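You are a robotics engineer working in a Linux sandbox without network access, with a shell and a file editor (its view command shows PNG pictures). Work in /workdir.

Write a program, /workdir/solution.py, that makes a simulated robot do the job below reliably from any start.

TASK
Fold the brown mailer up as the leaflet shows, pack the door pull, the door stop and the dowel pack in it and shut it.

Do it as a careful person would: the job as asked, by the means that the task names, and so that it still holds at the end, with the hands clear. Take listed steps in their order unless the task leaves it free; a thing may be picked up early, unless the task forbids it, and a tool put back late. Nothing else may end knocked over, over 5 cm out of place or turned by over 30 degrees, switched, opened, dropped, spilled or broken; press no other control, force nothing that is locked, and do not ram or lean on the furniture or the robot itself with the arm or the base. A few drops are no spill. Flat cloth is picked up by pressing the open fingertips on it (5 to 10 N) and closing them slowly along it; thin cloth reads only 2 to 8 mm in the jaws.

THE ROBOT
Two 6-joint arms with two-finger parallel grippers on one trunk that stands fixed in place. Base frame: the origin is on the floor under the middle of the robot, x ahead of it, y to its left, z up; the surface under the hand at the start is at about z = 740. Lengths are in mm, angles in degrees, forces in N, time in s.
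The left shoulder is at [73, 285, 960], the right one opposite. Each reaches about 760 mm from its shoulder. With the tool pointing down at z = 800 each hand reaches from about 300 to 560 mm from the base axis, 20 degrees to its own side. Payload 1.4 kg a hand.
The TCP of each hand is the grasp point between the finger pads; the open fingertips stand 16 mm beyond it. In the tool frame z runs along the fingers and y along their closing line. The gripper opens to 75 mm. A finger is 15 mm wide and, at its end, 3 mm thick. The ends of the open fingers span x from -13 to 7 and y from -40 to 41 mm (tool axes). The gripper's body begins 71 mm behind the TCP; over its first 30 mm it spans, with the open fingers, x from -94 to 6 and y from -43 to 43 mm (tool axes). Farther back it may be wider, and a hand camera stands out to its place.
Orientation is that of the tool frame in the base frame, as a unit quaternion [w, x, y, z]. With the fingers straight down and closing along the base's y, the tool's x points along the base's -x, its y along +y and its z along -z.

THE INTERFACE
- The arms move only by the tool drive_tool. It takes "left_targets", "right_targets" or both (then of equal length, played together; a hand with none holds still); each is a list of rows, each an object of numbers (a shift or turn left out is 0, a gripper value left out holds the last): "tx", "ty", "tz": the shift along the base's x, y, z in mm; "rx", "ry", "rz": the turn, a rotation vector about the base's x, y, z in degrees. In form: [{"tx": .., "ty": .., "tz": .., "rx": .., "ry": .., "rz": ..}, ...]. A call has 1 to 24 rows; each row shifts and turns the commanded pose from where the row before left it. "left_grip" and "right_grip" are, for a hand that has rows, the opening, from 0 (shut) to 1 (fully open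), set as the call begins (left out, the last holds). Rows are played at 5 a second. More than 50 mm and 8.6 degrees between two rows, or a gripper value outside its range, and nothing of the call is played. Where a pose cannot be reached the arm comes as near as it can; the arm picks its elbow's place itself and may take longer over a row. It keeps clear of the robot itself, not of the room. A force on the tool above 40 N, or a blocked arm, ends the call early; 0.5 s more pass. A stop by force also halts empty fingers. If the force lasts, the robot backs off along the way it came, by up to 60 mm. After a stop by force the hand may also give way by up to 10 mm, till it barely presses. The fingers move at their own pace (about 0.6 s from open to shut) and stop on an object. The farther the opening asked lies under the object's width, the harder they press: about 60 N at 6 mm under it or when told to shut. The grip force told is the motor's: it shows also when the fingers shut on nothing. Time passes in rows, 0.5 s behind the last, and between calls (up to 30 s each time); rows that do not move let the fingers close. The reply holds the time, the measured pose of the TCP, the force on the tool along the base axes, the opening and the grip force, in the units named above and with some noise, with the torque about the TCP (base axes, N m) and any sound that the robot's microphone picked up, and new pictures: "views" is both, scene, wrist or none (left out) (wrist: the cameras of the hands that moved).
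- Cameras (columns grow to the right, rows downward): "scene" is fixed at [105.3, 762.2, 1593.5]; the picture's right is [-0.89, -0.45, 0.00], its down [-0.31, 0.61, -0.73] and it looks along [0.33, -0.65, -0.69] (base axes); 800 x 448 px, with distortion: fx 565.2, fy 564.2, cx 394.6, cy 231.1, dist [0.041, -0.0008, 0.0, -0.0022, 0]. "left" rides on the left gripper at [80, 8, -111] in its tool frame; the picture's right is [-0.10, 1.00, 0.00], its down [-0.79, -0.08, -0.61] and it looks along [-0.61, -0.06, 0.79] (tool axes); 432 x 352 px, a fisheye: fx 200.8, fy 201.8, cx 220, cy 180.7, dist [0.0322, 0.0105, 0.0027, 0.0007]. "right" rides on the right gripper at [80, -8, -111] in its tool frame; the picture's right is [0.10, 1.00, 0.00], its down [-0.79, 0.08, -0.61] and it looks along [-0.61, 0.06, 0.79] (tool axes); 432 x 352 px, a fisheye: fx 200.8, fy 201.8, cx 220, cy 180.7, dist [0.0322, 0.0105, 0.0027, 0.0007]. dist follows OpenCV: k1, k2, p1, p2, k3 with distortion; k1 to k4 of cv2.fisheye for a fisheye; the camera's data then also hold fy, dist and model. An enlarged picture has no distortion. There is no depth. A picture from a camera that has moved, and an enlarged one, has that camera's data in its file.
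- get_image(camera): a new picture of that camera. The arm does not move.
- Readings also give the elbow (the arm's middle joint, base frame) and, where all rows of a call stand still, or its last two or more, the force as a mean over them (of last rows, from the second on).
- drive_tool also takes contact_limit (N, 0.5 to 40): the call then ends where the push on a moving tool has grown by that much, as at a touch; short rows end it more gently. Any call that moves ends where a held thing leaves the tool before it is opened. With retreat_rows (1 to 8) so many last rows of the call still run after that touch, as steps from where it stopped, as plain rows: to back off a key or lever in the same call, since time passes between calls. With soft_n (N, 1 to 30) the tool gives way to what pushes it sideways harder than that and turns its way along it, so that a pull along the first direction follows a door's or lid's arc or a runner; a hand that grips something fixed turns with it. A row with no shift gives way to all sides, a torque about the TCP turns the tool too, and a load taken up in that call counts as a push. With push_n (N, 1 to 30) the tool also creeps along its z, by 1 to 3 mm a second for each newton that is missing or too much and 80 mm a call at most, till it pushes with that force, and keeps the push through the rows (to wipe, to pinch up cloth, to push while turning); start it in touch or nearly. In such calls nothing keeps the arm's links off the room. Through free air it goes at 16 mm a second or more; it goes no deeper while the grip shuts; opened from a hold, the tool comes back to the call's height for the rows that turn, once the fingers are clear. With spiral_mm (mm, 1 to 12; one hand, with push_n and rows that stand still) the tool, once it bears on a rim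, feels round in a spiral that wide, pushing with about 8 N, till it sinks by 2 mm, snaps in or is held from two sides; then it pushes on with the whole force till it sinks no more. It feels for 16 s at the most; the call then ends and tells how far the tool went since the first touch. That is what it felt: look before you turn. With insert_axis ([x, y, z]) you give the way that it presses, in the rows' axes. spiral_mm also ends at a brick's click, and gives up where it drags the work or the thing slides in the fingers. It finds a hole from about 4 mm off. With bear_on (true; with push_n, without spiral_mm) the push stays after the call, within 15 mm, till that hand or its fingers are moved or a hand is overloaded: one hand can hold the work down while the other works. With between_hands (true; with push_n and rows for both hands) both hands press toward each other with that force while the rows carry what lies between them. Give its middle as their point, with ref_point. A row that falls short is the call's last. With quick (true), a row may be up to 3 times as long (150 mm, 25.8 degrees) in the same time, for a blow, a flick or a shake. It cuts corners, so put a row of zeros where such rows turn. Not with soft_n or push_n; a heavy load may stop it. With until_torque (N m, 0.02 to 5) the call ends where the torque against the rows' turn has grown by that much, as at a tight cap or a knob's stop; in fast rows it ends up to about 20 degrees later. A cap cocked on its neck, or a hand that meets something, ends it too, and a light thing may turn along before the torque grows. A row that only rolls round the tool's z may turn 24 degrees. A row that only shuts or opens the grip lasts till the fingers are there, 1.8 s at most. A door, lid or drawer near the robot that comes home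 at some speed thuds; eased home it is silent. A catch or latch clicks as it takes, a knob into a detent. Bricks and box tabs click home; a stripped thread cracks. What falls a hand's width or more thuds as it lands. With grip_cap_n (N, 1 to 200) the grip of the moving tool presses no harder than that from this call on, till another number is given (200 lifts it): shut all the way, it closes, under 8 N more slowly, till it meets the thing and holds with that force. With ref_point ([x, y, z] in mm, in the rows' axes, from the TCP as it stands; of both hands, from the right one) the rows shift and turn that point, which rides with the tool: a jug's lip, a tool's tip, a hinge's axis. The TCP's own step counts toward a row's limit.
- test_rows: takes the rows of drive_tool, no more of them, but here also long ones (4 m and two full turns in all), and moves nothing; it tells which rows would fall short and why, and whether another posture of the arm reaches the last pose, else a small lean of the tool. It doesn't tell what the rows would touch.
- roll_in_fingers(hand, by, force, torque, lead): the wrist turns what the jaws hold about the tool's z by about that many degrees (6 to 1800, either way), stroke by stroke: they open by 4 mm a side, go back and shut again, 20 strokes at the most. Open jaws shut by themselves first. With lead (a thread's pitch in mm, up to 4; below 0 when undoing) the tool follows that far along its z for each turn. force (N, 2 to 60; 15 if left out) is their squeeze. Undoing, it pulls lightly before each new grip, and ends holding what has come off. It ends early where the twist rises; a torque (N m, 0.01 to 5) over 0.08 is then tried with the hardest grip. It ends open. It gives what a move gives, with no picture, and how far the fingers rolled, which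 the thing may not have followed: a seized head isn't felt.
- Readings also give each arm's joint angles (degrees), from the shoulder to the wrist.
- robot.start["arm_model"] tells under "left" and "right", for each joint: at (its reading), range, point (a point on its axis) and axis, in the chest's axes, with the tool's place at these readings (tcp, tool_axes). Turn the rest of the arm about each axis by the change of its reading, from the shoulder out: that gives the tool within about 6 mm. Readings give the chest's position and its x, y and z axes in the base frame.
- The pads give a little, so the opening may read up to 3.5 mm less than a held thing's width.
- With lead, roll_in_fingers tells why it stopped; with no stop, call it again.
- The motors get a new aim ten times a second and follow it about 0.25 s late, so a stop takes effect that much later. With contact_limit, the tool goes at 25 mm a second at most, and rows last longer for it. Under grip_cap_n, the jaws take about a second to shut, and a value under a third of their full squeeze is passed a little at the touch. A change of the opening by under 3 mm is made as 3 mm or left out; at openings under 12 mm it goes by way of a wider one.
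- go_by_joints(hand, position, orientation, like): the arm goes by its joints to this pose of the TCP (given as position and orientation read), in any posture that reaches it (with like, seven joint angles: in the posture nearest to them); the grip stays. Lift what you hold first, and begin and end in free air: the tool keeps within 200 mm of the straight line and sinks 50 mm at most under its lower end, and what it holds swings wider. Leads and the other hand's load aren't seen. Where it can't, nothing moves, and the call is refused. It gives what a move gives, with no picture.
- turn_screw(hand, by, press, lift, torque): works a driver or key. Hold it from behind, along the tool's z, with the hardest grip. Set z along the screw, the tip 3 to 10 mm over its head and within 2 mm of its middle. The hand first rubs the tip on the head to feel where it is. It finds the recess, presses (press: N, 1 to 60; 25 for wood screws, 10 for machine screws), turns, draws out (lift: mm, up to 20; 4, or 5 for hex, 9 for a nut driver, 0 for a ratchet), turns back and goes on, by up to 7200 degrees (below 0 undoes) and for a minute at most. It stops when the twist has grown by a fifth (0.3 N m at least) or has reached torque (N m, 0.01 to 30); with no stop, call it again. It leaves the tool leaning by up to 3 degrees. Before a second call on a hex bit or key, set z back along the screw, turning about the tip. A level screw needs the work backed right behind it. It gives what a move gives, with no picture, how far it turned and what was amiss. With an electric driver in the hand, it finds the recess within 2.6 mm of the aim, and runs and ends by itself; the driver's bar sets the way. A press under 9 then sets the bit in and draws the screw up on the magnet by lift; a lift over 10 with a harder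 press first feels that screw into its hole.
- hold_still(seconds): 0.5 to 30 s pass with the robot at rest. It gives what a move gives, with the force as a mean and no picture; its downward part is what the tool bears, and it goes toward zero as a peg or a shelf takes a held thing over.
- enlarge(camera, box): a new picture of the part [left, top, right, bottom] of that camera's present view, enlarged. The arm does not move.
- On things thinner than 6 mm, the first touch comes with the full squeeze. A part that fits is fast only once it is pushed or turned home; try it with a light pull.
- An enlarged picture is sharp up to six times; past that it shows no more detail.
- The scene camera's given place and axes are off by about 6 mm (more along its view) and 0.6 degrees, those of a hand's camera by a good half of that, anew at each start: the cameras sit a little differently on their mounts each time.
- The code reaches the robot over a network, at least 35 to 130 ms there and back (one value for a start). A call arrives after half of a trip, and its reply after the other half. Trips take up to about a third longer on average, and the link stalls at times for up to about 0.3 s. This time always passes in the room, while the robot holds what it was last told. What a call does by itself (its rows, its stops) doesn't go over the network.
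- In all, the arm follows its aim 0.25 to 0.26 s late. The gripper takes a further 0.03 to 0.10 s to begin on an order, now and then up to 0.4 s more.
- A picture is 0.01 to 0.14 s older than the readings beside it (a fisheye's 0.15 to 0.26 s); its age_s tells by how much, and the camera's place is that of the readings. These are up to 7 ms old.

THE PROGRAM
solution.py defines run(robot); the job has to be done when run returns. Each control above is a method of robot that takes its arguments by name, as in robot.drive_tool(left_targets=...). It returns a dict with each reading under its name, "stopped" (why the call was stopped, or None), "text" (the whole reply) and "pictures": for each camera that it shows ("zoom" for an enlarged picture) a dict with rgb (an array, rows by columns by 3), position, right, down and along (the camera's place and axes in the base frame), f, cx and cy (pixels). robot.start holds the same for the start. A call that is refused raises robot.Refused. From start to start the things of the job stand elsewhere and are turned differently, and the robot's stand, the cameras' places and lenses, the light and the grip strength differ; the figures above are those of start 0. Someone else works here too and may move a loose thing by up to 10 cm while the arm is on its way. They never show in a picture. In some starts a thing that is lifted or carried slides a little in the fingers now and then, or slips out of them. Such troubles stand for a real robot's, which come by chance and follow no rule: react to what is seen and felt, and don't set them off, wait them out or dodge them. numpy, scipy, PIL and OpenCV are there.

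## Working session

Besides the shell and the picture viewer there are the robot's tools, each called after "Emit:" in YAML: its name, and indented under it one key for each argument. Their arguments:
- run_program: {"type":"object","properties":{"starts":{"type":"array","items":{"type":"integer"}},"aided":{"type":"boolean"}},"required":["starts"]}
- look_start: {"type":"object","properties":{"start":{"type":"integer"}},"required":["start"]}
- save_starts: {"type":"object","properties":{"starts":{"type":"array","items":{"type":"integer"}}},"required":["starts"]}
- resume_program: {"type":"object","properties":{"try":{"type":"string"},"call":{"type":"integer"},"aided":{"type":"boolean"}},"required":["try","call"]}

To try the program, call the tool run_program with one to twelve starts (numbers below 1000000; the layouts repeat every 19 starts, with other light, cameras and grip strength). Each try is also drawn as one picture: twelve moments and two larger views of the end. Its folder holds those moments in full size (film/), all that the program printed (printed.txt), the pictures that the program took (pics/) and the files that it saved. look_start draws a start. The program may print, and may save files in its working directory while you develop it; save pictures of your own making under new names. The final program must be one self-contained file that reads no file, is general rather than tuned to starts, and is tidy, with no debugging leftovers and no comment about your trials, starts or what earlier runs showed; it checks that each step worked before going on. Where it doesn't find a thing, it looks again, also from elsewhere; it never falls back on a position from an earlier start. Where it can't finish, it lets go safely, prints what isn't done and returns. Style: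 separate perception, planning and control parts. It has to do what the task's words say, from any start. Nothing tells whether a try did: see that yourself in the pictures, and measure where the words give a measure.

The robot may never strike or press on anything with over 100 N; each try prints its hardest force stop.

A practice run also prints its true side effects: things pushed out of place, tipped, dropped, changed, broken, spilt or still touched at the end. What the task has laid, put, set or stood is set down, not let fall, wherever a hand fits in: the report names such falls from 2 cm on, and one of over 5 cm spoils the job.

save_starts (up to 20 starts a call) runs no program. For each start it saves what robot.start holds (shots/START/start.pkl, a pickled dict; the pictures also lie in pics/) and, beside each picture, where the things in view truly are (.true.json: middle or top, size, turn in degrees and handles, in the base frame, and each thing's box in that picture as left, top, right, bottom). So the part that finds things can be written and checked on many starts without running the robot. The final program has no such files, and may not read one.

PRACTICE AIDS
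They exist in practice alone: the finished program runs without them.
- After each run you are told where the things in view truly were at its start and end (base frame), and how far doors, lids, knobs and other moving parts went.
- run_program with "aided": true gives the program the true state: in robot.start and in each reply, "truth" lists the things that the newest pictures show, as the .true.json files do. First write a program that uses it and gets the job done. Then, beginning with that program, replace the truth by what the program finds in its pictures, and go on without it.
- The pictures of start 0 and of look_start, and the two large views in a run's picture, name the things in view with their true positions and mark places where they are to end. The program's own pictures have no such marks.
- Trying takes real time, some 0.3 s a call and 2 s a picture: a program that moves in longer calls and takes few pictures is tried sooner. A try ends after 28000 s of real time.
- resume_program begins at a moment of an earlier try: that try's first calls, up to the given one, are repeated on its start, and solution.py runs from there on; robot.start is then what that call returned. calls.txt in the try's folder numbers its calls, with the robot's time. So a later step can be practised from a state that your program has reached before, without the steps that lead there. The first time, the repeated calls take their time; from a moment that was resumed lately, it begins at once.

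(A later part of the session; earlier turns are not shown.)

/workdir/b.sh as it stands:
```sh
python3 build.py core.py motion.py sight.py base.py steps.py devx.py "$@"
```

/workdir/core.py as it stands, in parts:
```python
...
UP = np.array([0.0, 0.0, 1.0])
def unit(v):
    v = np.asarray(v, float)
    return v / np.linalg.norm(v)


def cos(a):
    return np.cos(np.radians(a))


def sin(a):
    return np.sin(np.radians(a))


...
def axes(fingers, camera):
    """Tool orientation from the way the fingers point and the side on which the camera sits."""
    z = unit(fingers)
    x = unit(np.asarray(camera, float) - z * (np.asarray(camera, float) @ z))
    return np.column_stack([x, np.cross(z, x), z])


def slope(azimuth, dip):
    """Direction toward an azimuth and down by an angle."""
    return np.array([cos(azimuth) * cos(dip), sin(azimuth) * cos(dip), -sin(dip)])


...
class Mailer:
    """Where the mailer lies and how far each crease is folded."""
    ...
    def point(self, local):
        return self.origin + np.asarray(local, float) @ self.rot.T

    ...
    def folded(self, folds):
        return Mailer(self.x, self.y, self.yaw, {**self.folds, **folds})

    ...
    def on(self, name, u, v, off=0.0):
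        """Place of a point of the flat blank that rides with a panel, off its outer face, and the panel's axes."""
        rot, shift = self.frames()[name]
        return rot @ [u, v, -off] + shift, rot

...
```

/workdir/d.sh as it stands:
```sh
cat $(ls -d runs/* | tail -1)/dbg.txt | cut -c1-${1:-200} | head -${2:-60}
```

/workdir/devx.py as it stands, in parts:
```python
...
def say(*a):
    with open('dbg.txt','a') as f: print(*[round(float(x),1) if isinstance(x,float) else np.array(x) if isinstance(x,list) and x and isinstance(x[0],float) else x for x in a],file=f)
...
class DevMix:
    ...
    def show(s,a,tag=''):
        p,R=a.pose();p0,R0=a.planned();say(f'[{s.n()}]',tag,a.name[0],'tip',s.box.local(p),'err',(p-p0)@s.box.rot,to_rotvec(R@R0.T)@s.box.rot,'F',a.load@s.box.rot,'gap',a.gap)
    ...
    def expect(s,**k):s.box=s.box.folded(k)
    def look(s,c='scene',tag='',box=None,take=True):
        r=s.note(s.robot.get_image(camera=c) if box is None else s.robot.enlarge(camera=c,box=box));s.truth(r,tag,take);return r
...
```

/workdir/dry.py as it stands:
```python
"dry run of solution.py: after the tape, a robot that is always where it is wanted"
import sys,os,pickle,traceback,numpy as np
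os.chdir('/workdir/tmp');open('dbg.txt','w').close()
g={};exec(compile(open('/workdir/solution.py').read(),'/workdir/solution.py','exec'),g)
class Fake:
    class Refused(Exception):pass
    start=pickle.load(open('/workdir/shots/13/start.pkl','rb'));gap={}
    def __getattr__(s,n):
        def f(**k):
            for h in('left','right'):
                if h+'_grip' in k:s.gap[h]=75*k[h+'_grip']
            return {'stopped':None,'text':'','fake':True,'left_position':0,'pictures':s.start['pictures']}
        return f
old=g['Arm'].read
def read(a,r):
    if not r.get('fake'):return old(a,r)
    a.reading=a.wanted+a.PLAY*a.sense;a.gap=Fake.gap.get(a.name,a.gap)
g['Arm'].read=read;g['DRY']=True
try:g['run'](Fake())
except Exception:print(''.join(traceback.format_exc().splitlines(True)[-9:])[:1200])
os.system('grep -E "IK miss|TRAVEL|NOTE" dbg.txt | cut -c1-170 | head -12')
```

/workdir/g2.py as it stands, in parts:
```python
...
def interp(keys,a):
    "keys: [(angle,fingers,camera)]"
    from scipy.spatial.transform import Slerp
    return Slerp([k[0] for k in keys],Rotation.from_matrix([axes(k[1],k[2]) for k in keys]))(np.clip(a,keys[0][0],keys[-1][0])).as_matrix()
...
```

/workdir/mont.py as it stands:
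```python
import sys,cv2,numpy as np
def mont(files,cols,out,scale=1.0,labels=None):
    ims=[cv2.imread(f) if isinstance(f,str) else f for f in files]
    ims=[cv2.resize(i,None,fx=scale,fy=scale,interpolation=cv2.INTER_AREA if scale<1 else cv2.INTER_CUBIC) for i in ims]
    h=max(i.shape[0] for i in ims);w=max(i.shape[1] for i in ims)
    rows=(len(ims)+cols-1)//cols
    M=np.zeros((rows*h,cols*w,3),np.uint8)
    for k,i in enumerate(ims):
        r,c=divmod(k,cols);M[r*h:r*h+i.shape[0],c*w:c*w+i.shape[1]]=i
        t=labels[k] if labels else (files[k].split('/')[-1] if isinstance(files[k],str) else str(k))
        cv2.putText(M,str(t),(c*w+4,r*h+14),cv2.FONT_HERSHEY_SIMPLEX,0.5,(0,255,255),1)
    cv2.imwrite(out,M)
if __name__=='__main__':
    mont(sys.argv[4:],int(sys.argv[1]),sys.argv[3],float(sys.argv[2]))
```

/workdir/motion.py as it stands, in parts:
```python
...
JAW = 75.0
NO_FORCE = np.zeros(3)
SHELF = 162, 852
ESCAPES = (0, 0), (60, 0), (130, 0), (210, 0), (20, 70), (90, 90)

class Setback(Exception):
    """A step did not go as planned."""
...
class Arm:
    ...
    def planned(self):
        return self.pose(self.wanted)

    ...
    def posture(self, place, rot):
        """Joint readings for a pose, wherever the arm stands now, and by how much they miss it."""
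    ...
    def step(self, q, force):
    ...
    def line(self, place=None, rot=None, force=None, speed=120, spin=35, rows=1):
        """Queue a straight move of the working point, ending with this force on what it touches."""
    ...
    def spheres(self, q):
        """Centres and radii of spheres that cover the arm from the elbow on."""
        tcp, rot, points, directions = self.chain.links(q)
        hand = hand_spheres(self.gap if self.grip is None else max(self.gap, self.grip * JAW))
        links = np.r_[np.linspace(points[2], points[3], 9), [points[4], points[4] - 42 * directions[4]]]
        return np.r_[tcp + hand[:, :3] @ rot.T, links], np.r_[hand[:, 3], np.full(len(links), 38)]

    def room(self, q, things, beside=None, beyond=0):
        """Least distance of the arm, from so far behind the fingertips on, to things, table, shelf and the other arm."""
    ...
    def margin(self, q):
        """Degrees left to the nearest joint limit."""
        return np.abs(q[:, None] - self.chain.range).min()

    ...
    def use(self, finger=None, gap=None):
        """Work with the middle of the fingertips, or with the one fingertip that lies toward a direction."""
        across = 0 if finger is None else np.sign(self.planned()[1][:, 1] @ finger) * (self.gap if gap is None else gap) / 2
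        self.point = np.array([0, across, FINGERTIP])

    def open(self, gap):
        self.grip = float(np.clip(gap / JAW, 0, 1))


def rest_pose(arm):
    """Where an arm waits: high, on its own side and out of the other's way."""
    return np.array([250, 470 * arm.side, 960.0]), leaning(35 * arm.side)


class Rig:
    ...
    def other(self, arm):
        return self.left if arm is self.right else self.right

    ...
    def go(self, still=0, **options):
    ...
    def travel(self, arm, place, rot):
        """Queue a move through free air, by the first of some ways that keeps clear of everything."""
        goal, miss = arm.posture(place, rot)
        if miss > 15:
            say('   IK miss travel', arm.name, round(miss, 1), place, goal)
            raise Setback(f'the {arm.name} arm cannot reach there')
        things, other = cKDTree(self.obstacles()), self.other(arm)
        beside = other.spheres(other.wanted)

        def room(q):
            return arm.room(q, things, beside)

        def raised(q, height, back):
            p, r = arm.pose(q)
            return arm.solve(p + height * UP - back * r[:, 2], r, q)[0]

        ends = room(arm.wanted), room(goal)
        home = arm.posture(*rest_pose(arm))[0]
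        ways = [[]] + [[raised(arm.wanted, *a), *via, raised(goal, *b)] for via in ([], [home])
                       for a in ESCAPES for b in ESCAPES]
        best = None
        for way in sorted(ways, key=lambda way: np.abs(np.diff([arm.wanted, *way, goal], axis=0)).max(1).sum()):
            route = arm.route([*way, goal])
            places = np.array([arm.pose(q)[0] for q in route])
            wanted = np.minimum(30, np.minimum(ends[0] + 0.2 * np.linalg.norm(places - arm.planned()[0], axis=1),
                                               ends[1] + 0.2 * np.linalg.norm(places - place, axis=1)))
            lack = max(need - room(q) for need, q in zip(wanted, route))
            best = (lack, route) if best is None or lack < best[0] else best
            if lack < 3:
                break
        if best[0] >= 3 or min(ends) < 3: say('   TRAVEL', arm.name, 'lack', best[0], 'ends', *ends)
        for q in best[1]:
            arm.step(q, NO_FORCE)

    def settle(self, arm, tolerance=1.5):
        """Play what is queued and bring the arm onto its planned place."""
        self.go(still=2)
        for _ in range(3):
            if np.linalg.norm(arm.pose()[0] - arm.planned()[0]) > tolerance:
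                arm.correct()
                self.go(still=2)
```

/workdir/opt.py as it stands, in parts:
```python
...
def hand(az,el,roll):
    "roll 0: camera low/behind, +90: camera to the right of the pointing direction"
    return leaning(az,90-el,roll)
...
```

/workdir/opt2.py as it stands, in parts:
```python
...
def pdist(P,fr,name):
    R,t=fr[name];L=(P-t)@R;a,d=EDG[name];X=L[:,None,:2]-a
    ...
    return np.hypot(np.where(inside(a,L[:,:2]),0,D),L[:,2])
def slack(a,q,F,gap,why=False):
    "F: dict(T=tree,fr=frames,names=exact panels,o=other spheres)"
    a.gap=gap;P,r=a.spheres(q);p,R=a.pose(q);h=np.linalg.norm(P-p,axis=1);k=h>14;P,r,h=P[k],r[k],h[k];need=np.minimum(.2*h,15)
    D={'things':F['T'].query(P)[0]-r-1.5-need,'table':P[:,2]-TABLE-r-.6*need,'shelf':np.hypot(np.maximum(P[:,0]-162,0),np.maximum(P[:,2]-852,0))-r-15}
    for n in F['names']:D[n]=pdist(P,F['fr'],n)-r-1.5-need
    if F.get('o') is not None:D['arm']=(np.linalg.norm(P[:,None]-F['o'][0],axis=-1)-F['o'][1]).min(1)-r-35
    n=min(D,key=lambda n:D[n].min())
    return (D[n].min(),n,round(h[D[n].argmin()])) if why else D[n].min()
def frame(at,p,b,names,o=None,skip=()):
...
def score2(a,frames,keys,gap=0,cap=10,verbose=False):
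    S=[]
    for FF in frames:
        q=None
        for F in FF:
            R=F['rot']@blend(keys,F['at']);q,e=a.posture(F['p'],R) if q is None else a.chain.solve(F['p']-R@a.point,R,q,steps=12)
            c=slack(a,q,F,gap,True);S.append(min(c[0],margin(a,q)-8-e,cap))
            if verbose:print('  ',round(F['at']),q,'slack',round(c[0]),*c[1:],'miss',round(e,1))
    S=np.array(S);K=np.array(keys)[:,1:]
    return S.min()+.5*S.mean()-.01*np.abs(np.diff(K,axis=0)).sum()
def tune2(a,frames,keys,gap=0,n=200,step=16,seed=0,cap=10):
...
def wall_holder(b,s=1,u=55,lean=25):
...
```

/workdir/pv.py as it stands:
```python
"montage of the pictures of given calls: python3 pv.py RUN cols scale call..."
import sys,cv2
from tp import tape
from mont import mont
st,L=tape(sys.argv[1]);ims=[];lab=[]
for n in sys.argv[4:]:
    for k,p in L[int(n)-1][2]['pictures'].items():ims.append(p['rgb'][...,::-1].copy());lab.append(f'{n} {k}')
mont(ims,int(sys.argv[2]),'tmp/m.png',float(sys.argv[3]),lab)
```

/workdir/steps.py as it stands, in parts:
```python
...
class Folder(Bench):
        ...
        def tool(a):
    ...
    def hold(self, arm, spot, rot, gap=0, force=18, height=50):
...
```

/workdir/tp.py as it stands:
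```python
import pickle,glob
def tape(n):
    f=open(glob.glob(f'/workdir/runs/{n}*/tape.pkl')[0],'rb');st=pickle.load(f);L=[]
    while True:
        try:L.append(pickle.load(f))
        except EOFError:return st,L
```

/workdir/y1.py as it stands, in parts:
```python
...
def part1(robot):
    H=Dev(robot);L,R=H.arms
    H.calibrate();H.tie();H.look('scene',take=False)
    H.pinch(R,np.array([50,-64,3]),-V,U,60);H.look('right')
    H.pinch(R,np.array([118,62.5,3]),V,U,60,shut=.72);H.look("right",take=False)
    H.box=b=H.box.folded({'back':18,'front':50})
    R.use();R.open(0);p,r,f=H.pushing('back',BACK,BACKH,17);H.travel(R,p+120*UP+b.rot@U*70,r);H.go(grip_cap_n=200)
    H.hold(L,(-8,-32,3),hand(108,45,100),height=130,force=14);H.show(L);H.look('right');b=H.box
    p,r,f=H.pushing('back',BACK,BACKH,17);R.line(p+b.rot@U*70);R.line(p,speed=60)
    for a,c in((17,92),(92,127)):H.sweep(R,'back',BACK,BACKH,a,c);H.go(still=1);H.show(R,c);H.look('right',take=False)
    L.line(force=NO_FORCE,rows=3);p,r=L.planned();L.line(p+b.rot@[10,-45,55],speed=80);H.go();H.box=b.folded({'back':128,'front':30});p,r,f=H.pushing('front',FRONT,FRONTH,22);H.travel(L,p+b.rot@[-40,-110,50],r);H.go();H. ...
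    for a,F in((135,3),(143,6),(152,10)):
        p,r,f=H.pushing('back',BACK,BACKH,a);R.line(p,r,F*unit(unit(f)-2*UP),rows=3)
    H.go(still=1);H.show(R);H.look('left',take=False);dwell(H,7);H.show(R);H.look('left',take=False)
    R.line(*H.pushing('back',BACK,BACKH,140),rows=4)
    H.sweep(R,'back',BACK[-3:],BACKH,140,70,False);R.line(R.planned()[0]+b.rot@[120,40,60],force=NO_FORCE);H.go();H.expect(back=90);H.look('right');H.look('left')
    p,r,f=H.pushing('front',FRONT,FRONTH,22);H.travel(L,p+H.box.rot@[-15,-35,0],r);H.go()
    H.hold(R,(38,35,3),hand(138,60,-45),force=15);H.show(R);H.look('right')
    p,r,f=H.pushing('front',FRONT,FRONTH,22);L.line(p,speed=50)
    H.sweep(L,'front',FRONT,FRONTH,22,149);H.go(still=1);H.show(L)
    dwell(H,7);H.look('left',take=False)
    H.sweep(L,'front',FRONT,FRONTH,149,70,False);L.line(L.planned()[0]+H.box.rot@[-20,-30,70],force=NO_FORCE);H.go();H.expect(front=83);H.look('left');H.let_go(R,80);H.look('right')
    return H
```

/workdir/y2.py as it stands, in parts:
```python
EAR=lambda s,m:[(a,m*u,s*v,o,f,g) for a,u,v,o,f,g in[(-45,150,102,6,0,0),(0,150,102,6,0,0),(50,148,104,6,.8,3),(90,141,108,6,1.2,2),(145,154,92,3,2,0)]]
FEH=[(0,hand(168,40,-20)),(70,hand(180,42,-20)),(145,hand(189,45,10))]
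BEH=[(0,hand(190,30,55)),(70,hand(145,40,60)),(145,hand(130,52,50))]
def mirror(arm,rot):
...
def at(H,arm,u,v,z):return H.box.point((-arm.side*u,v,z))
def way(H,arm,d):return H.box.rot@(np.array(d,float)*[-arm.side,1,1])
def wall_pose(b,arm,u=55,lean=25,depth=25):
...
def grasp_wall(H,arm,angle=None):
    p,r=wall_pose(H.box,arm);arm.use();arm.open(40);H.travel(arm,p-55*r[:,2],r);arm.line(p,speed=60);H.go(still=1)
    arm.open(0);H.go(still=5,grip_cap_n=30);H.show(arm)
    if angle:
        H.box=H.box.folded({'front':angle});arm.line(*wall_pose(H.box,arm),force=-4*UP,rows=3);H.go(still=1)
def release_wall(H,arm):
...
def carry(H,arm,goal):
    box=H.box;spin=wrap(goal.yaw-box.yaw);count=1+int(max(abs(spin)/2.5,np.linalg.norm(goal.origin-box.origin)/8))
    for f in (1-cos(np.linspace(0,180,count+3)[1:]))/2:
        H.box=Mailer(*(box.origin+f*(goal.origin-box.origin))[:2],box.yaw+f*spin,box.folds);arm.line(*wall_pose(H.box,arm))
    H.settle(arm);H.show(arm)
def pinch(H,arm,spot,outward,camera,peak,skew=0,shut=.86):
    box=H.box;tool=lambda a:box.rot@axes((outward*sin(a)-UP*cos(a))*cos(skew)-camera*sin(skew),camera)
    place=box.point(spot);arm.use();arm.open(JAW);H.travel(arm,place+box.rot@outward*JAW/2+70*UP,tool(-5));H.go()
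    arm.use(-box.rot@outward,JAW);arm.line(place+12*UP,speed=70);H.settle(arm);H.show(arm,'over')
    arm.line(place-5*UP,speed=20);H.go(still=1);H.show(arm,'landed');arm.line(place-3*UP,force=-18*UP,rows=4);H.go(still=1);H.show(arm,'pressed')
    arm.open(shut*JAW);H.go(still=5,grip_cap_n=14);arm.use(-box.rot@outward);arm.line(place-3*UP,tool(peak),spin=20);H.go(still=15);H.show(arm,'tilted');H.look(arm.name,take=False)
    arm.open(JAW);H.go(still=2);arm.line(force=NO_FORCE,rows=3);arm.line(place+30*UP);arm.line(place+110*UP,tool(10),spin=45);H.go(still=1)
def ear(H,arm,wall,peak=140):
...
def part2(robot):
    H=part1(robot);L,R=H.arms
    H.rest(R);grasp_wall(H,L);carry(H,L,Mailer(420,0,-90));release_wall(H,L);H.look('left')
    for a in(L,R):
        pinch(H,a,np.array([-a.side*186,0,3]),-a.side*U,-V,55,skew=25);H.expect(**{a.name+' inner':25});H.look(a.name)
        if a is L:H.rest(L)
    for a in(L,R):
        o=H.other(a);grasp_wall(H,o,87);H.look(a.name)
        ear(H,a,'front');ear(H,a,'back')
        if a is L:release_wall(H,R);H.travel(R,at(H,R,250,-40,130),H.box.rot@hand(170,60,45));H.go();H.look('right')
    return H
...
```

View /workdir/tmp/m.png

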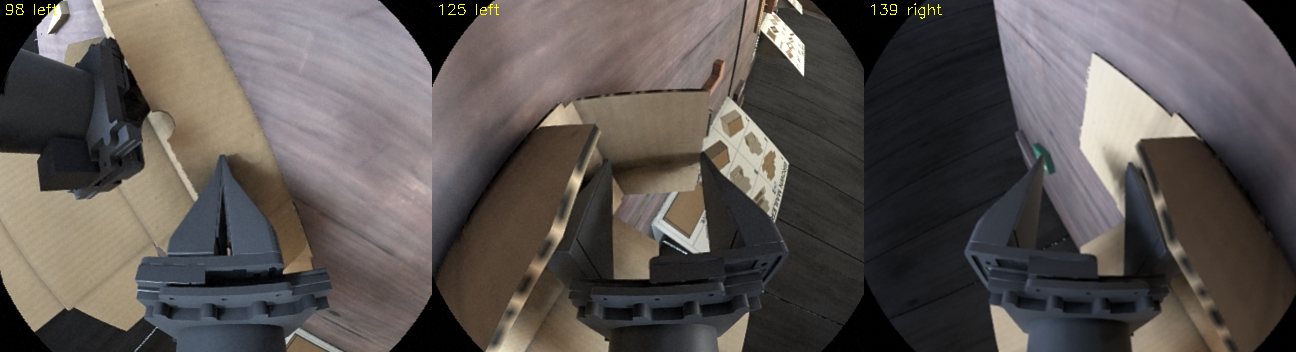

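```bash
cd /workdir
python3 - <<'EOF'
s=open('opt2.py').read()
s=s.replace("S.append(min(c[0],margin(a,q)-8-e,cap))","S.append(min(c[0],margin(a,q)-10-e,cap,60*(R[:,2]@F['n']+.15) if 'n' in F else 99))").replace("'miss',round(e,1))","'miss',round(e,1),'marg',round(margin(a,q)))")
open('opt2.py','w').write(s)
EOF
cat > g16.py <<'EOF'
from opt2 import *
import sys
R=ARM['right'];wall=sys.argv[1];name=f'right {wall} ear';s=1 if wall=='back' else -1
FF=[]
for x,yaw,w in((408,-92,72),(424,-88,88)):
    F=[]
    for a,u,v,o in((-30,148,104,6),(10,148,104,6),(50,148,104,6),(90,143,106,6),(118,148,99,4),(143,153,93,3)):
        b=Mailer(x,0,yaw,{'front':87,'back':w,'right inner':30,'right front ear':86,'left front ear':86,'left back ear':86,name:a})
        p,fr=b.on(name,u,s*v,o);f=frame(a,p,b,[name,'right front ear'][:1+(s>0)],wall_holder(b));f['n']=fr[:,2];F.append(f)
    FF.append(F)
K0={'back':[[(-30,185,40,55),(60,150,42,60),(143,130,52,50)],[(-30,170,40,0),(60,150,45,0),(143,130,52,0)]],'front':[[(-30,165,40,-20),(60,180,42,-20),(143,189,45,10)],[(-30,140,50,0),(60,170,50,0),(143,200,55,0)]]}[wall]
for k in K0:
    sc,K=tune2(R,FF,k,n=260,step=14);print(wall,sc,K)
    S=score2(R,FF[:1],K,verbose=True)
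EOF
(python3 g16.py back > tmp/o1 &  python3 g16.py front > tmp/o2; wait); cat tmp/o1 tmp/o2
```

```text
back -18.1 [[-30, 194, 38, 41], [60, 141, 22, 58], [143, 127, 44, 53]]
   -30 [  4.9  70.4  48.6  70.   38.6 -60.4] slack -15 things 101 miss 0.0 marg 18
   10 [  0.1  46.8 101.2  11.4  31.4 -19.6] slack -9 right back ear 22 miss 0.0 marg 29
   50 [  1.9  39.5 135.2 -49.6  42.8  28.2] slack -2 right back ear 22 miss 0.0 marg 23
   90 [ 10.9  32.4 140.3 -47.9  61.3  38.6] slack 7 right back ear 22 miss 0.0 marg 18
   118 [ 18.   29.5 137.3 -37.2  72.8  41.7] slack 4 right front ear 52 miss 0.0 marg 21
   143 [ 23.3  30.5 130.  -26.   81.6  44.8] slack 1 right back ear 16 miss 0.0 marg 28
back -28.7 [[-30, 182, 39, -30], [60, 174, 28, -28], [143, 151, 54, -60]]
   -30 [   5.3   47.2   93.1   33.1   39.3 -111.5] slack -19 things 101 miss 0.0 marg 6
   10 [   3.1   40.8  106.3   23.1   34.7 -107.4] slack -10 right back ear 23 miss 0.0 marg 11
   50 [  4.   34.9 119.6   6.5  31.1 -96.4] slack -6 right back ear 28 miss 0.0 marg 22
   90 [ 12.8  28.  126.2  -3.2  45.2 -88.5] slack 0 right back ear 16 miss 0.0 marg 30
   118 [ 21.9  26.5 127.   -5.5  60.  -85.8] slack 0 right back ear 16 miss 0.0 marg 31
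   143 [ 29.2  29.1 123.1  -4.5  73.  -84.9] slack 2 right back ear 16 miss 0.0 marg 33
front -11.0 [[-30, 168, 48, -16], [60, 162, 39, -12], [143, 166, 38, 58]]
   -30 [ 20.    8.6 152.   -7.4  56.3 -63.7] slack -9 right front ear 22 miss 0.0 marg 6
   10 [ 14.   12.6 149.1  -9.5  51.8 -63.8] slack -3 right front ear 28 miss 0.0 marg 9
   50 [ 13.3  17.3 145.7 -15.8  49.8 -57.6] slack -1 right front ear 16 miss 0.0 marg 12
   90 [ 15.1  22.  138.2 -14.3  49.7 -30.2] slack 0 right front ear 16 miss 0.0 marg 20
   118 [ 16.2  28.  133.  -15.3  49.2  -6.7] slack 1 right front ear 16 miss 0.0 marg 25
   143 [ 17.5  32.3 132.3 -19.7  48.9  15. ] slack -3 right front ear 36 miss 0.0 marg 26
front -8.6 [[-30, 136, 56, -18], [60, 161, 49, -39], [143, 164, 40, 67]]
   -30 [ 33.4   5.5 153.3 -12.3  84.1 -26.8] slack -5 right front ear 22 miss 0.0 marg 5
   10 [ 24.7   8.1 152.2 -14.1  71.9 -52. ] slack -3 right front ear 28 miss 0.0 marg 6
   50 [ 20.3  13.6 146.  -10.3  62.2 -74.7] slack -2 right front ear 28 miss 0.0 marg 12
   90 [ 19.   20.2 134.4  -3.8  56.1 -43.5] slack -4 right front ear 28 miss 0.0 marg 24
   118 [ 17.7  27.3 130.   -8.3  52.5  -8.4] slack 1 right front ear 16 miss 0.0 marg 28
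   143 [ 17.5  32.1 132.5 -19.3  51.4  25. ] slack -4 right front ear 36 miss 0.0 marg 25
```

```bash
cd /workdir && python3 - <<'EOF'
s=open('g16.py').read()
s=s.replace("for x,yaw,w in((408,-92,72),(424,-88,88)):","X,Y,A=map(float,sys.argv[2:5])\nfor x,yaw,w in((X-5,A-2,72),(X+5,A+2,88)):").replace("Mailer(x,0,yaw","Mailer(x,Y,yaw")
s=s.replace("[(-30,185,40,55),(60,150,42,60),(143,130,52,50)],[(-30,170,40,0),(60,150,45,0),(143,130,52,0)]","[(-30,210,40,55),(60,160,42,60),(143,130,52,50)]")
s=s.replace("[(-30,165,40,-20),(60,180,42,-20),(143,189,45,10)],[(-30,140,50,0),(60,170,50,0),(143,200,55,0)]","[(-30,130,50,0),(60,170,50,0),(143,190,50,20)]").replace("n=260","n=300")
s+="L=ARM['left'];p,fr=b.on('front',-55,-112);q,e=L.posture(p,axes(fr[:,1]*cos(25)+fr[:,0]*sin(25),-fr[:,0]));print('holder',q,margin(L,q),e)\n"
open('g16.py','w').write(s)
EOF
(python3 g16.py back 415 -10 -118 > tmp/o1 &  python3 g16.py front 440 20 -88 > tmp/o2; wait); cat tmp/o1 tmp/o2
```

```text
back -13.1 [[-30, 224, 30, 70], [60, 121, 43, 52], [143, 105, 49, 27]]
   -30 [ -2.2  65.4  68.8  71.7  33.7 -50.2] slack -7 right back ear 22 miss 0.0 marg 16
   10 [ -1.8  29.3 133.9 -12.4  46.   15.2] slack -9 right back ear 22 miss 0.0 marg 24
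   50 [ 21.2  14.4 157.1 -38.   95.7  60.6] slack -9 right back ear 22 miss 0.0 marg 1
   90 [ 34.   14.5 146.  -18.  115.5  72.9] slack -1 right back ear 22 miss 0.0 marg 12
   118 [ 37.9  19.8 136.1  -7.5 119.8  74. ] slack 1 right back ear 16 miss 0.0 marg 22
   143 [ 39.2  26.2 126.1   0.8 122.2  73.3] slack 0 right back ear 16 miss 0.0 marg 32
holder [ 30.3  33.2 102.7  39.1  65.3 -85.3] 32.70526430804894 0.015251620440173906
front -4.2 [[-30, 120, 54, -49], [60, 147, 38, -16], [143, 169, 31, 64]]
   -30 [ 40.9  12.6 148.8 -16.8  96.4 -40.1] slack -2 right front ear 22 miss 0.0 marg 9
   10 [ 28.2  13.8 149.6 -24.1  79.1 -44.2] slack -1 right front ear 28 miss 0.0 marg 8
   50 [ 20.7  20.  145.8 -30.1  64.5 -42.5] slack -1 right front ear 28 miss 0.0 marg 12
   90 [ 17.6  25.9 133.4 -19.   54.  -21.4] slack 0 right front ear 16 miss 0.0 marg 25
   118 [ 16.3  34.2 124.8 -15.5  46.5  -1.7] slack 3 right front ear 16 miss 0.0 marg 33
   143 [ 15.9  41.1 122.3 -20.3  40.2  18.6] slack -2 right front ear 22 miss 0.0 marg 36
holder [ 32.6  26.2 115.1  21.   71.9 -51.2] 42.93350696714195 0.01519195578395476
```

```bash
cd /workdir && python3 - <<'EOF'
s=open('opt2.py').read()
s=s.replace("D[n]=pdist(P,F['fr'],n)-r-1.5-need","D[n]=pdist(P,F['fr'],n)-r-1.5-need+(np.clip(38-h,0,20) if n==F['names'][0] and 'n' in F else 0)")
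open('opt2.py','w').write(s)
s=open('g16.py').read()
s=s.replace("[(-30,210,40,55),(60,160,42,60),(143,130,52,50)]","[(-30,192,33,30),(60,160,42,40),(143,130,52,40)]").replace("[(-30,130,50,0),(60,170,50,0),(143,190,50,20)]","[(-30,150,42,-20),(60,170,42,-20),(143,185,45,10)]").replace("step=14","step=9").replace("n=300","n=220")
open('g16.py','w').write(s)
EOF
(python3 g16.py back 425 0 -106 > tmp/o1 &  python3 g16.py front 440 20 -88 > tmp/o2; wait); cat tmp/o1 tmp/o2
```

```text
back -7.9 [[-30, 205, 28, 38], [60, 132, 40, 57], [143, 93, 49, 16]]
   -30 [ -0.5  62.8  69.7  61.3  28.9 -67.7] slack -2 right back ear 36 miss 0.0 marg 27
   10 [ -1.1  36.7 124.3 -15.2  38.   -0.9] slack -4 things 122 miss 0.0 marg 34
   50 [ 11.2  24.3 147.4 -41.9  73.3  42.5] slack 0 right back ear 36 miss 0.0 marg 11
   90 [ 25.9  19.3 140.9 -23.9  99.8  54.3] slack 3 right back ear 36 miss 0.0 marg 17
   118 [ 34.   23.7 130.   -9.3 112.9  58.2] slack 6 right back ear 39 miss 0.0 marg 28
   143 [ 38.5  31.5 116.2   4.9 121.8  61.6] slack 2 things 162 miss 0.0 marg 42
holder [ 31.1  29.7 108.7  30.9  67.  -71.4] 46.61042335639034 0.011831066020324004
front -3.9 [[-30, 133, 53, -7], [60, 160, 40, 2], [143, 168, 41, 50]]
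   -30 [ 30.8  11.6 147.4 -15.4  82.7 -16.8] slack 0 right front ear 39 miss 0.0 marg 11
   10 [ 20.5  15.7 144.  -16.3  66.8 -29.5] slack 3 right front ear 47 miss 0.0 marg 14
   50 [ 15.6  22.7 135.9 -13.5  54.  -38.6] slack 5 right front ear 47 miss 0.0 marg 22
   90 [ 16.8  27.7 126.8  -7.4  51.3 -24.8] slack 7 right front ear 39 miss 0.0 marg 31
   118 [ 18.5  32.8 121.   -5.6  50.9 -10. ] slack 4 right front ear 39 miss 0.0 marg 37
   143 [ 20.1  36.1 119.   -6.6  50.3   3.8] slack -4 right front ear 52 miss 0.0 marg 39
holder [ 32.6  26.2 115.1  21.   71.9 -51.2] 42.93350696714195 0.01519195578395476
```

```bash
cd /workdir && python3 - <<'EOF'
s=open('y1.py').read()
s=s.replace("((135,3),(143,6),(152,10))","((135,3),(143,7),(150,12),(156,16))").replace("H.hold(R,(38,35,3),hand(138,60,-45),force=15)","H.hold(R,(40,28,3),hand(165,76,-15),force=15)")
open('y1.py','w').write(s)
s=open('y2.py').read()
s=s.replace("FEH=[(0,hand(168,40,-20)),(70,hand(180,42,-20)),(145,hand(189,45,10))]","FEH=[(-30,hand(135,52,-10)),(60,hand(162,41,0)),(143,hand(175,43,35))]")
s=s.replace("BEH=[(0,hand(190,30,55)),(70,hand(145,40,60)),(145,hand(130,52,50))]","BEH=[(-30,hand(200,30,36)),(60,hand(145,41,50)),(143,hand(115,50,30))]")
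a=s.index('def pinch');b=s.index('def ear')
s=s[:a]+'''def spot(arm,x,y,yaw):return Mailer(x,-arm.side*y,-90-arm.side*(yaw+90))
def pinch(H,arm,edge,outward,camera,peak,skew=0,shut=.86,slack=7):
    box=H.box;tool=lambda a:box.rot@axes((outward*sin(a)-UP*cos(a))*cos(skew)-camera*sin(skew),camera);out=box.rot@outward
    edge=box.point([*edge,0]);arm.use();arm.open(JAW);H.travel(arm,edge-out*30+70*UP,tool(-9));H.go()
    arm.use(out,JAW);arm.line(edge+slack*out+10*UP,speed=70);H.settle(arm);H.show(arm,'over')
    arm.line(edge+slack*out-UP,speed=20);arm.line(force=-3*UP,rows=2);H.go(still=1);H.show(arm,'landed')
    arm.line(edge-3*out-UP,force=-3*UP-3*out,speed=15);H.go(still=1);H.show(arm,'slid')
    edge=edge+out*((arm.pose()[0]-edge)@out);place=edge-JAW*out+3*UP
    arm.use(-out,JAW);arm.line(place-2*UP,tool(-5),NO_FORCE,rows=3);arm.line(force=-19*UP,rows=4);H.go(still=1);H.show(arm,'pressed')
    arm.open(shut*JAW);H.go(still=5,grip_cap_n=14);H.show(arm,'closed');arm.use(-out);arm.line(place-2*UP,tool(peak),spin=20);H.go(still=15);H.show(arm,'tilted');H.look(arm.name,take=False)
    arm.open(JAW);H.go(still=2);arm.line(force=NO_FORCE,rows=3);arm.line(place+30*UP);arm.line(place+110*UP,tool(10),spin=45);H.go(still=1)
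'''+s[b:]
s=s.replace("np.array([-a.side*186,0,3]),-a.side*U,-V,55","(-a.side*259.7,0),-a.side*U,-V,53")
s=s.replace("o=H.other(a);grasp_wall(H,o,87);H.look(a.name)\n        ear(H,a,'front');ear(H,a,'back')","o=H.other(a);grasp_wall(H,o,87);carry(H,o,spot(a,440,20,-88));H.look(a.name)\n        ear(H,a,'front');carry(H,o,spot(a,425,0,-106));H.look(a.name);ear(H,a,'back');carry(H,o,spot(a,425,0,-90));H.look(a.name)")
s=s.replace("arm.line(*wall_pose(H.box,arm))\n    H.settle(arm)","arm.line(*wall_pose(H.box,arm),force=NO_FORCE)\n    H.settle(arm);arm.line(force=-4*UP,rows=2);H.go()").replace("arm.line(*wall_pose(H.box,arm),force=-4*UP,rows=3);H.go(still=1)","arm.line(*wall_pose(H.box,arm),rows=3)")
open('y2.py','w').write(s)
EOF
cat > y3.py <<'EOF'
def upright(H,arm):
    name=arm.name+' back ear';b=H.box;w0,e0=b.folds['back'],b.folds[name]
    def pose(f):
        p,fr=b.folded({'back':w0+f*(91-w0),name:e0+min(1,2*f)*(74-e0)}).on(name,-arm.side*148,64+44);n=fr[:,2];dip=np.interp(w0+f*(91-w0),[57,91],[66,44])
        d=b.rot@slope(90,dip);d=unit(d-n*(d@n));x=np.cross(n,d)
        return p,axes(d,x*np.sign(x@b.rot@(-V*sin(dip)-UP*cos(dip)))),b.rot@V*-2.5*min(1,2*f)
    arm.use();arm.open(28);p,r,_=pose(0);H.travel(arm,p-50*r[:,2],r);arm.line(p,speed=60);H.go(still=1)
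    arm.open(0);H.go(still=5,grip_cap_n=10)
    for f in np.linspace(0,1,8)[1:]:arm.line(*pose(f))
    H.go(still=2);H.show(arm);H.look(arm.name,take=False);arm.line(*pose(.85)[:2],NO_FORCE,rows=3);H.go();arm.open(28);H.go(still=2);p,r=arm.planned();arm.line(p-60*r[:,2]);H.go();H.expect(back=85);H.look(arm.name)
def rtool(b,arm,dip,skew=20):return b.rot@mirror(arm,axes((-U*cos(dip)-UP*sin(dip))*cos(skew)+V*sin(skew),-V))
def roll(H,R,v=-15):
    b=H.box;R.use();R.open(0);H.travel(R,at(H,R,285,v,30),rtool(b,R,30));H.go(grip_cap_n=200)
    for u,z,dip,gap,look in[(238,7,30,None,0),(205,55,30,None,0),(191,79,30,55,0),(149,102,30,None,0),(135,106,30,44,0),(122,104,30,None,0),(104,103,35,None,1),(90,95,50,None,0),(80,84,70,None,0),(76,66,85,None,0),(78,50,90,None,1)]:
        if gap is not None:
            H.go();R.open(gap);H.go(still=3);R.use(way(H,R,UP-U),gap)
        R.line(at(H,R,u,v,z),rtool(b,R,dip),speed=50,spin=25)
        if look:H.go(still=2);H.show(R);H.look(R.name,take=False)
    for gap,z in((34,45),(24,40),(16,38),(9,38)):
        R.use(way(H,R,U),gap);R.open(gap);R.line(at(H,R,113,v,z),rows=3);H.go(still=3,grip_cap_n=15);H.show(R);H.look(R.name,take=False)
def part3(robot):
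    H=part2(robot);L,R=H.arms
    if H.box.folds['back']<85:upright(H,R)
    roll(H,R)
    return H
def run(robot):part3(robot)
EOF
sh b.sh y1.py y2.py y3.py 051_start13:82; python3 dry.py
```

```text
   TRAVEL right lack 20.2 ends 59.2 -6.5
   TRAVEL right lack 16.9 ends 1.0 136.5
```

Emit:
resume_program:
  try: "051_start13"
  call: 82
  aided: true

```text
start 13: the program crashed; ended at 289 s after 21 calls; force stops 0; side effects: none; picture: runs/058_start13/film.png
truly, at the start (base frame, mm): brown mailer middle [391.0, -43.0, 741.0], turned -131.0 degrees; door pull middle [493.0, 400.0, 748.0], turned -93.0 degrees; brown mailer inside top [394.0, -46.0, 743.0], turned -131.0 degrees; door stop middle [296.0, -409.0, 748.0], turned -58.0 degrees; dowel pack middle [652.0, -384.0, 748.0], turned -60.0 degrees; brown mailer front wall middle [315.0, 23.0, 741.0], turned to 0.0 degrees (shut 90.0, open 0.0); brown mailer right front ear middle [228.0, -78.0, 741.0], turned to -0.0 degrees (shut 90.0, open 0.0); brown mailer right wall top middle [268.0, -182.0, 741.0], turned to 0.0 degrees (shut 90.0, open 0.0); brown mailer right outer wall middle [295.0, -152.0, 741.0], turned to 0.0 degrees (shut 90.0, open 0.0); brown mailer right inner wall middle [242.0, -211.0, 741.0], turned to 0.0 degrees (shut 90.0, open 0.0); brown mailer left front ear middle [405.0, 123.0, 741.0], turned to -0.0 degrees (shut 90.0, open 0.0); brown mailer right back ear middle [377.0, -209.0, 741.0], turned to 0.0 degrees (shut 90.0, open 0.0); brown mailer left outer wall middle [486.0, 66.0, 741.0], turned to 0.0 degrees (shut 90.0, open 0.0); brown mailer back wall middle [466.0, -109.0, 741.0], turned to -0.0 degrees (shut 90.0, open 0.0); brown mailer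 right lid wing middle [458.0, -268.0, 741.0], turned to 0.0 degrees (shut 90.0, open 0.0); brown mailer left wall top middle [513.0, 96.0, 741.0], turned to 0.0 degrees (shut 90.0, open 0.0)
truly, at the end (base frame, mm): brown mailer middle [382.0, -22.0, 741.0], turned -177.0 degrees; door pull middle [493.0, 400.0, 748.0], turned -93.0 degrees; brown mailer inside top [382.0, -26.0, 743.0], turned -177.0 degrees; door stop middle [296.0, -409.0, 748.0], turned -58.0 degrees; dowel pack middle [652.0, -384.0, 748.0], turned -60.0 degrees; brown mailer front wall middle [377.0, 74.0, 759.0], turned to 28.4 degrees (shut 90.0, open 0.0); brown mailer right front ear middle [243.0, 66.0, 758.0], turned to -0.0 degrees (shut 90.0, open 0.0); brown mailer lid middle [384.0, -59.0, 874.0], turned to 0.7 degrees (shut 90.0, open 0.0); brown mailer right lid wing middle [260.0, -66.0, 875.0], turned to 0.2 degrees (shut 90.0, open 0.0); brown mailer tuck flap middle [385.0, -75.0, 953.0], turned to -69.2 degrees (shut 90.0, open 0.0); brown mailer back wall middle [385.0, -79.0, 778.0], turned to 100.9 degrees (shut 90.0, open 0.0); brown mailer left front ear middle [510.0, 81.0, 758.0], turned to -0.0 degrees (shut 90.0, open 0.0); brown mailer right outer wall middle [237.0, -30.0, 741.0], turned to -0.0 degrees (shut 90.0, open 0.0); brown mailer left lid wing middle [509.0, -52.0, 875.0], turned to 0.0 degrees (shut 90.0, open 0.0); brown mailer right wall top middle [198.0, -32.0, 742.0], turned to 0.3 degrees (shut 90.0, open 0.0); brown mailer right back ear middle [261.0, -106.0, 780.0], turned to -45.1 degrees (shut 90.0, open 0.0)
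truly, parts that move: brown mailer front wall turns from 90 (shut) to 0 (open) degrees: 0 at the start, 0 to 47.7 on the way, 28.4 at the end; brown mailer right front ear turns from 90 (shut) to 0 (open) degrees: -0 at the start, -0 to -0 on the way, -0 at the end; brown mailer right wall top turns from 90 (shut) to 0 (open) degrees: 0 at the start, 0 to 0.6 on the way, 0.3 at the end; brown mailer right outer wall turns from 90 (shut) to 0 (open) degrees: 0 at the start, 0 to 0.3 on the way, -0 at the end; brown mailer right inner wall turns from 90 (shut) to 0 (open) degrees: 0 at the start, 0 to 0.1 on the way, 0.1 at the end; brown mailer left front ear turns from 90 (shut) to 0 (open) degrees: -0 at the start, -0 to -0 on the way, -0 at the end; brown mailer right back ear turns from 90 (shut) to 0 (open) degrees: 0 at the start, -78.8 to 0 on the way, -45.1 at the end; brown mailer left outer wall turns from 90 (shut) to 0 (open) degrees: 0 at the start, 0 to 0.1 on the way, 0 at the end
Traceback (most recent call last):
  File "solution.py", line 1025, in run
    def run(robot): _run(Tape(robot))
                    ~~~~^^^^^^^^^^^^^
  File "solution.py", line 1000, in run
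    def run(robot):part3(robot)
                   ~~~~~^^^^^^^
  File "solution.py", line 996, in part3
    H=part2(robot);L,R=H.arms
  File "solution.py", line 964, in part2
    H.rest(R);grasp_wall(H,L);carry(H,L,Mailer(420,0,-90));release_wall(H,L);H.look('left')
              ~~~~~~~~~~^^^^^
  File "solution.py", line 934, in grasp_wall
    p,r=wall_pose(H.box,arm);arm.use();arm.open(40);H.travel(arm,p-55*r[:,2],r);arm.line(p,speed=60);H.go(still=1)
                                                    ~~~~~~~~^^^^^^^^^^^^^^^^^^^
  File "solution.py", line 434, in travel
    raise Setback(f'the {arm.name} arm cannot reach there')
<run_path>.Setback: the left arm cannot reach there
```

```bash
cd /workdir; sh d.sh 150 110 | sed 's/ z741//; s/ tilt 0//; s/  */ /g'
```

```text
--- live after call 82
[82] TRUTH 385 -43 yaw -131.5 back=126 front=26
[83] r tip [60.8 18.5 31.9] err [5.8 0.4 5.6] [-0. -1.1 0.3] F [ 2.7 3.1 15.3] gap 0.0
[84] TRUTH 384 -42 yaw -131.5 back=142 front=26 lid=1 Rbe=-11
[85] r tip [60.7 16.5 29. ] err [ 5.7 -1.6 2.7] [ 0.3 -1.6 0.3] F [ 0.4 1. 10.8] gap 0.0
[86] TRUTH 384 -42 yaw -131.5 back=146 front=26 lid=1 Rbe=-24
[88] TRUTH 383 -41 yaw -131.5 back=85 front=26 Rbe=-9
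[89] TRUTH 383 -41 yaw -131.5 back=85 front=26 Rbe=-9
 TRAVEL right lack 18.0 ends 59.2 9.7
[93] r tip [36.5 10.7 30.1] err [ -3.5 -17.2 27.1] [-3.3 0.7 0.5] F [ 4.2 -2.5 34.2] gap 0.0
[94] TRUTH 388 -45 yaw -130.5 back=150 front=26 Rbe=-29 tuck=-74
[96] l tip [-72.3 -47.2 11.3] err [-27.3 -27. -20. ] [-6.6 3.5 3.9] F [ -6. -12.5 7.3] gap 0.0
[98] TRUTH 423 -82 yaw -155.5 back=163 front=30 Lbe=-79 lid=2 Rbe=-79 tuck=-80
[100] TRUTH 423 -82 yaw -155.5 back=163 front=29 Lbe=-79 Rbe=-79 tuck=-74
[102] TRUTH 391 -47 z747 yaw -168.5 tilt 5 back=124 front=28 Lbe=-45 Rbe=-45 tuck=-70
 TRAVEL right lack -0.9 ends -6.1 136.5
 IK miss travel left 66.4 [437.5 115.5 788. ] [ -1.6 70.2 80.5 88. 23.8 118. ]
```

```bash
cd /workdir && python3 - <<'EOF'
s=open('motion.py').read()
s=s.replace("ESCAPES = (0, 0), (60, 0), (130, 0), (210, 0), (20, 70), (90, 90)","ESCAPES = (0, 0), (60, 0), (130, 0), (210, 0), (290, 0), (20, 70), (90, 90)")
a=s.index("        ends = room(arm.wanted)");b=s.index("    def settle")
s=s[:a]+'''        ends = room(arm.wanted), room(goal)
        home = arm.posture(*rest_pose(arm))[0]
        outs, ins = ([raised(q, *escape) for escape in ESCAPES] for q in (arm.wanted, goal))
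        ways = [[]] + [[a, *via, b] for via in ([], [home], [raised(home, 130, 0)]) for a in outs for b in ins]
        least, best = 14, None
        for way in sorted(ways, key=lambda way: np.abs(np.diff([arm.wanted, *way, goal], axis=0)).max(1).sum()):
            route, lack = arm.route([*way, goal]), 0
            for q in route[np.argsort(np.arange(len(route)) % 4, kind='stable')]:
                here = arm.pose(q)[0]
                need = min(30, ends[0] + 0.2 * np.linalg.norm(here - start), ends[1] + 0.2 * np.linalg.norm(here - place))
                lack = max(lack, (need - room(q)) * 20 / max(need, 12))
                if lack >= least:
                    break
            else:
                least, best = lack, route
            if least < 3:
                break
        if least >= 3 or min(ends) < 3: say('   TRAVEL', arm.name, 'lack', float(least), 'ends', *ends)
        if best is None:
            raise Setback(f'the {arm.name} arm finds no free way')
        for q in best:
            arm.step(q, NO_FORCE)

'''+s[b:]
s=s.replace("        beside = other.spheres(other.wanted)\n","        beside, start = other.spheres(other.wanted), arm.planned()[0]\n")
open('motion.py','w').write(s)
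s=open('y1.py').read()
s=s.replace("(150,12),(156,16))","(150,14),(158,22))")
open('y1.py','w').write(s)
EOF
cp motion.py motion_new.py
sh b.sh y1.py y2.py y3.py 051_start13:82; time python3 dry.py
```

```text
   TRAVEL right lack 14.0 ends 59.2 -6.5
  File "/workdir/solution.py", line 921, in part1
    H.hold(R,(40,28,3),hand(165,76,-15),force=15);H.show(R);H.look('right')
    ~~~~~~^^^^^^^^^^^^^^^^^^^^^^^^^^^^^^^^^^^^^^^
  File "/workdir/solution.py", line 845, in hold
    self.travel(arm, place + height * UP, self.box.rot @ rot)
    ~~~~~~~~~~~^^^^^^^^^^^^^^^^^^^^^^^^^^^^^^^^^^^^^^^^^^^^^^
  File "/workdir/solution.py", line 464, in travel
    raise Setback(f'the {arm.name} arm finds no free way')
Setback: the right arm finds no free way

real	0m7.652s
user	0m7.077s
sys	0m0.290s
```

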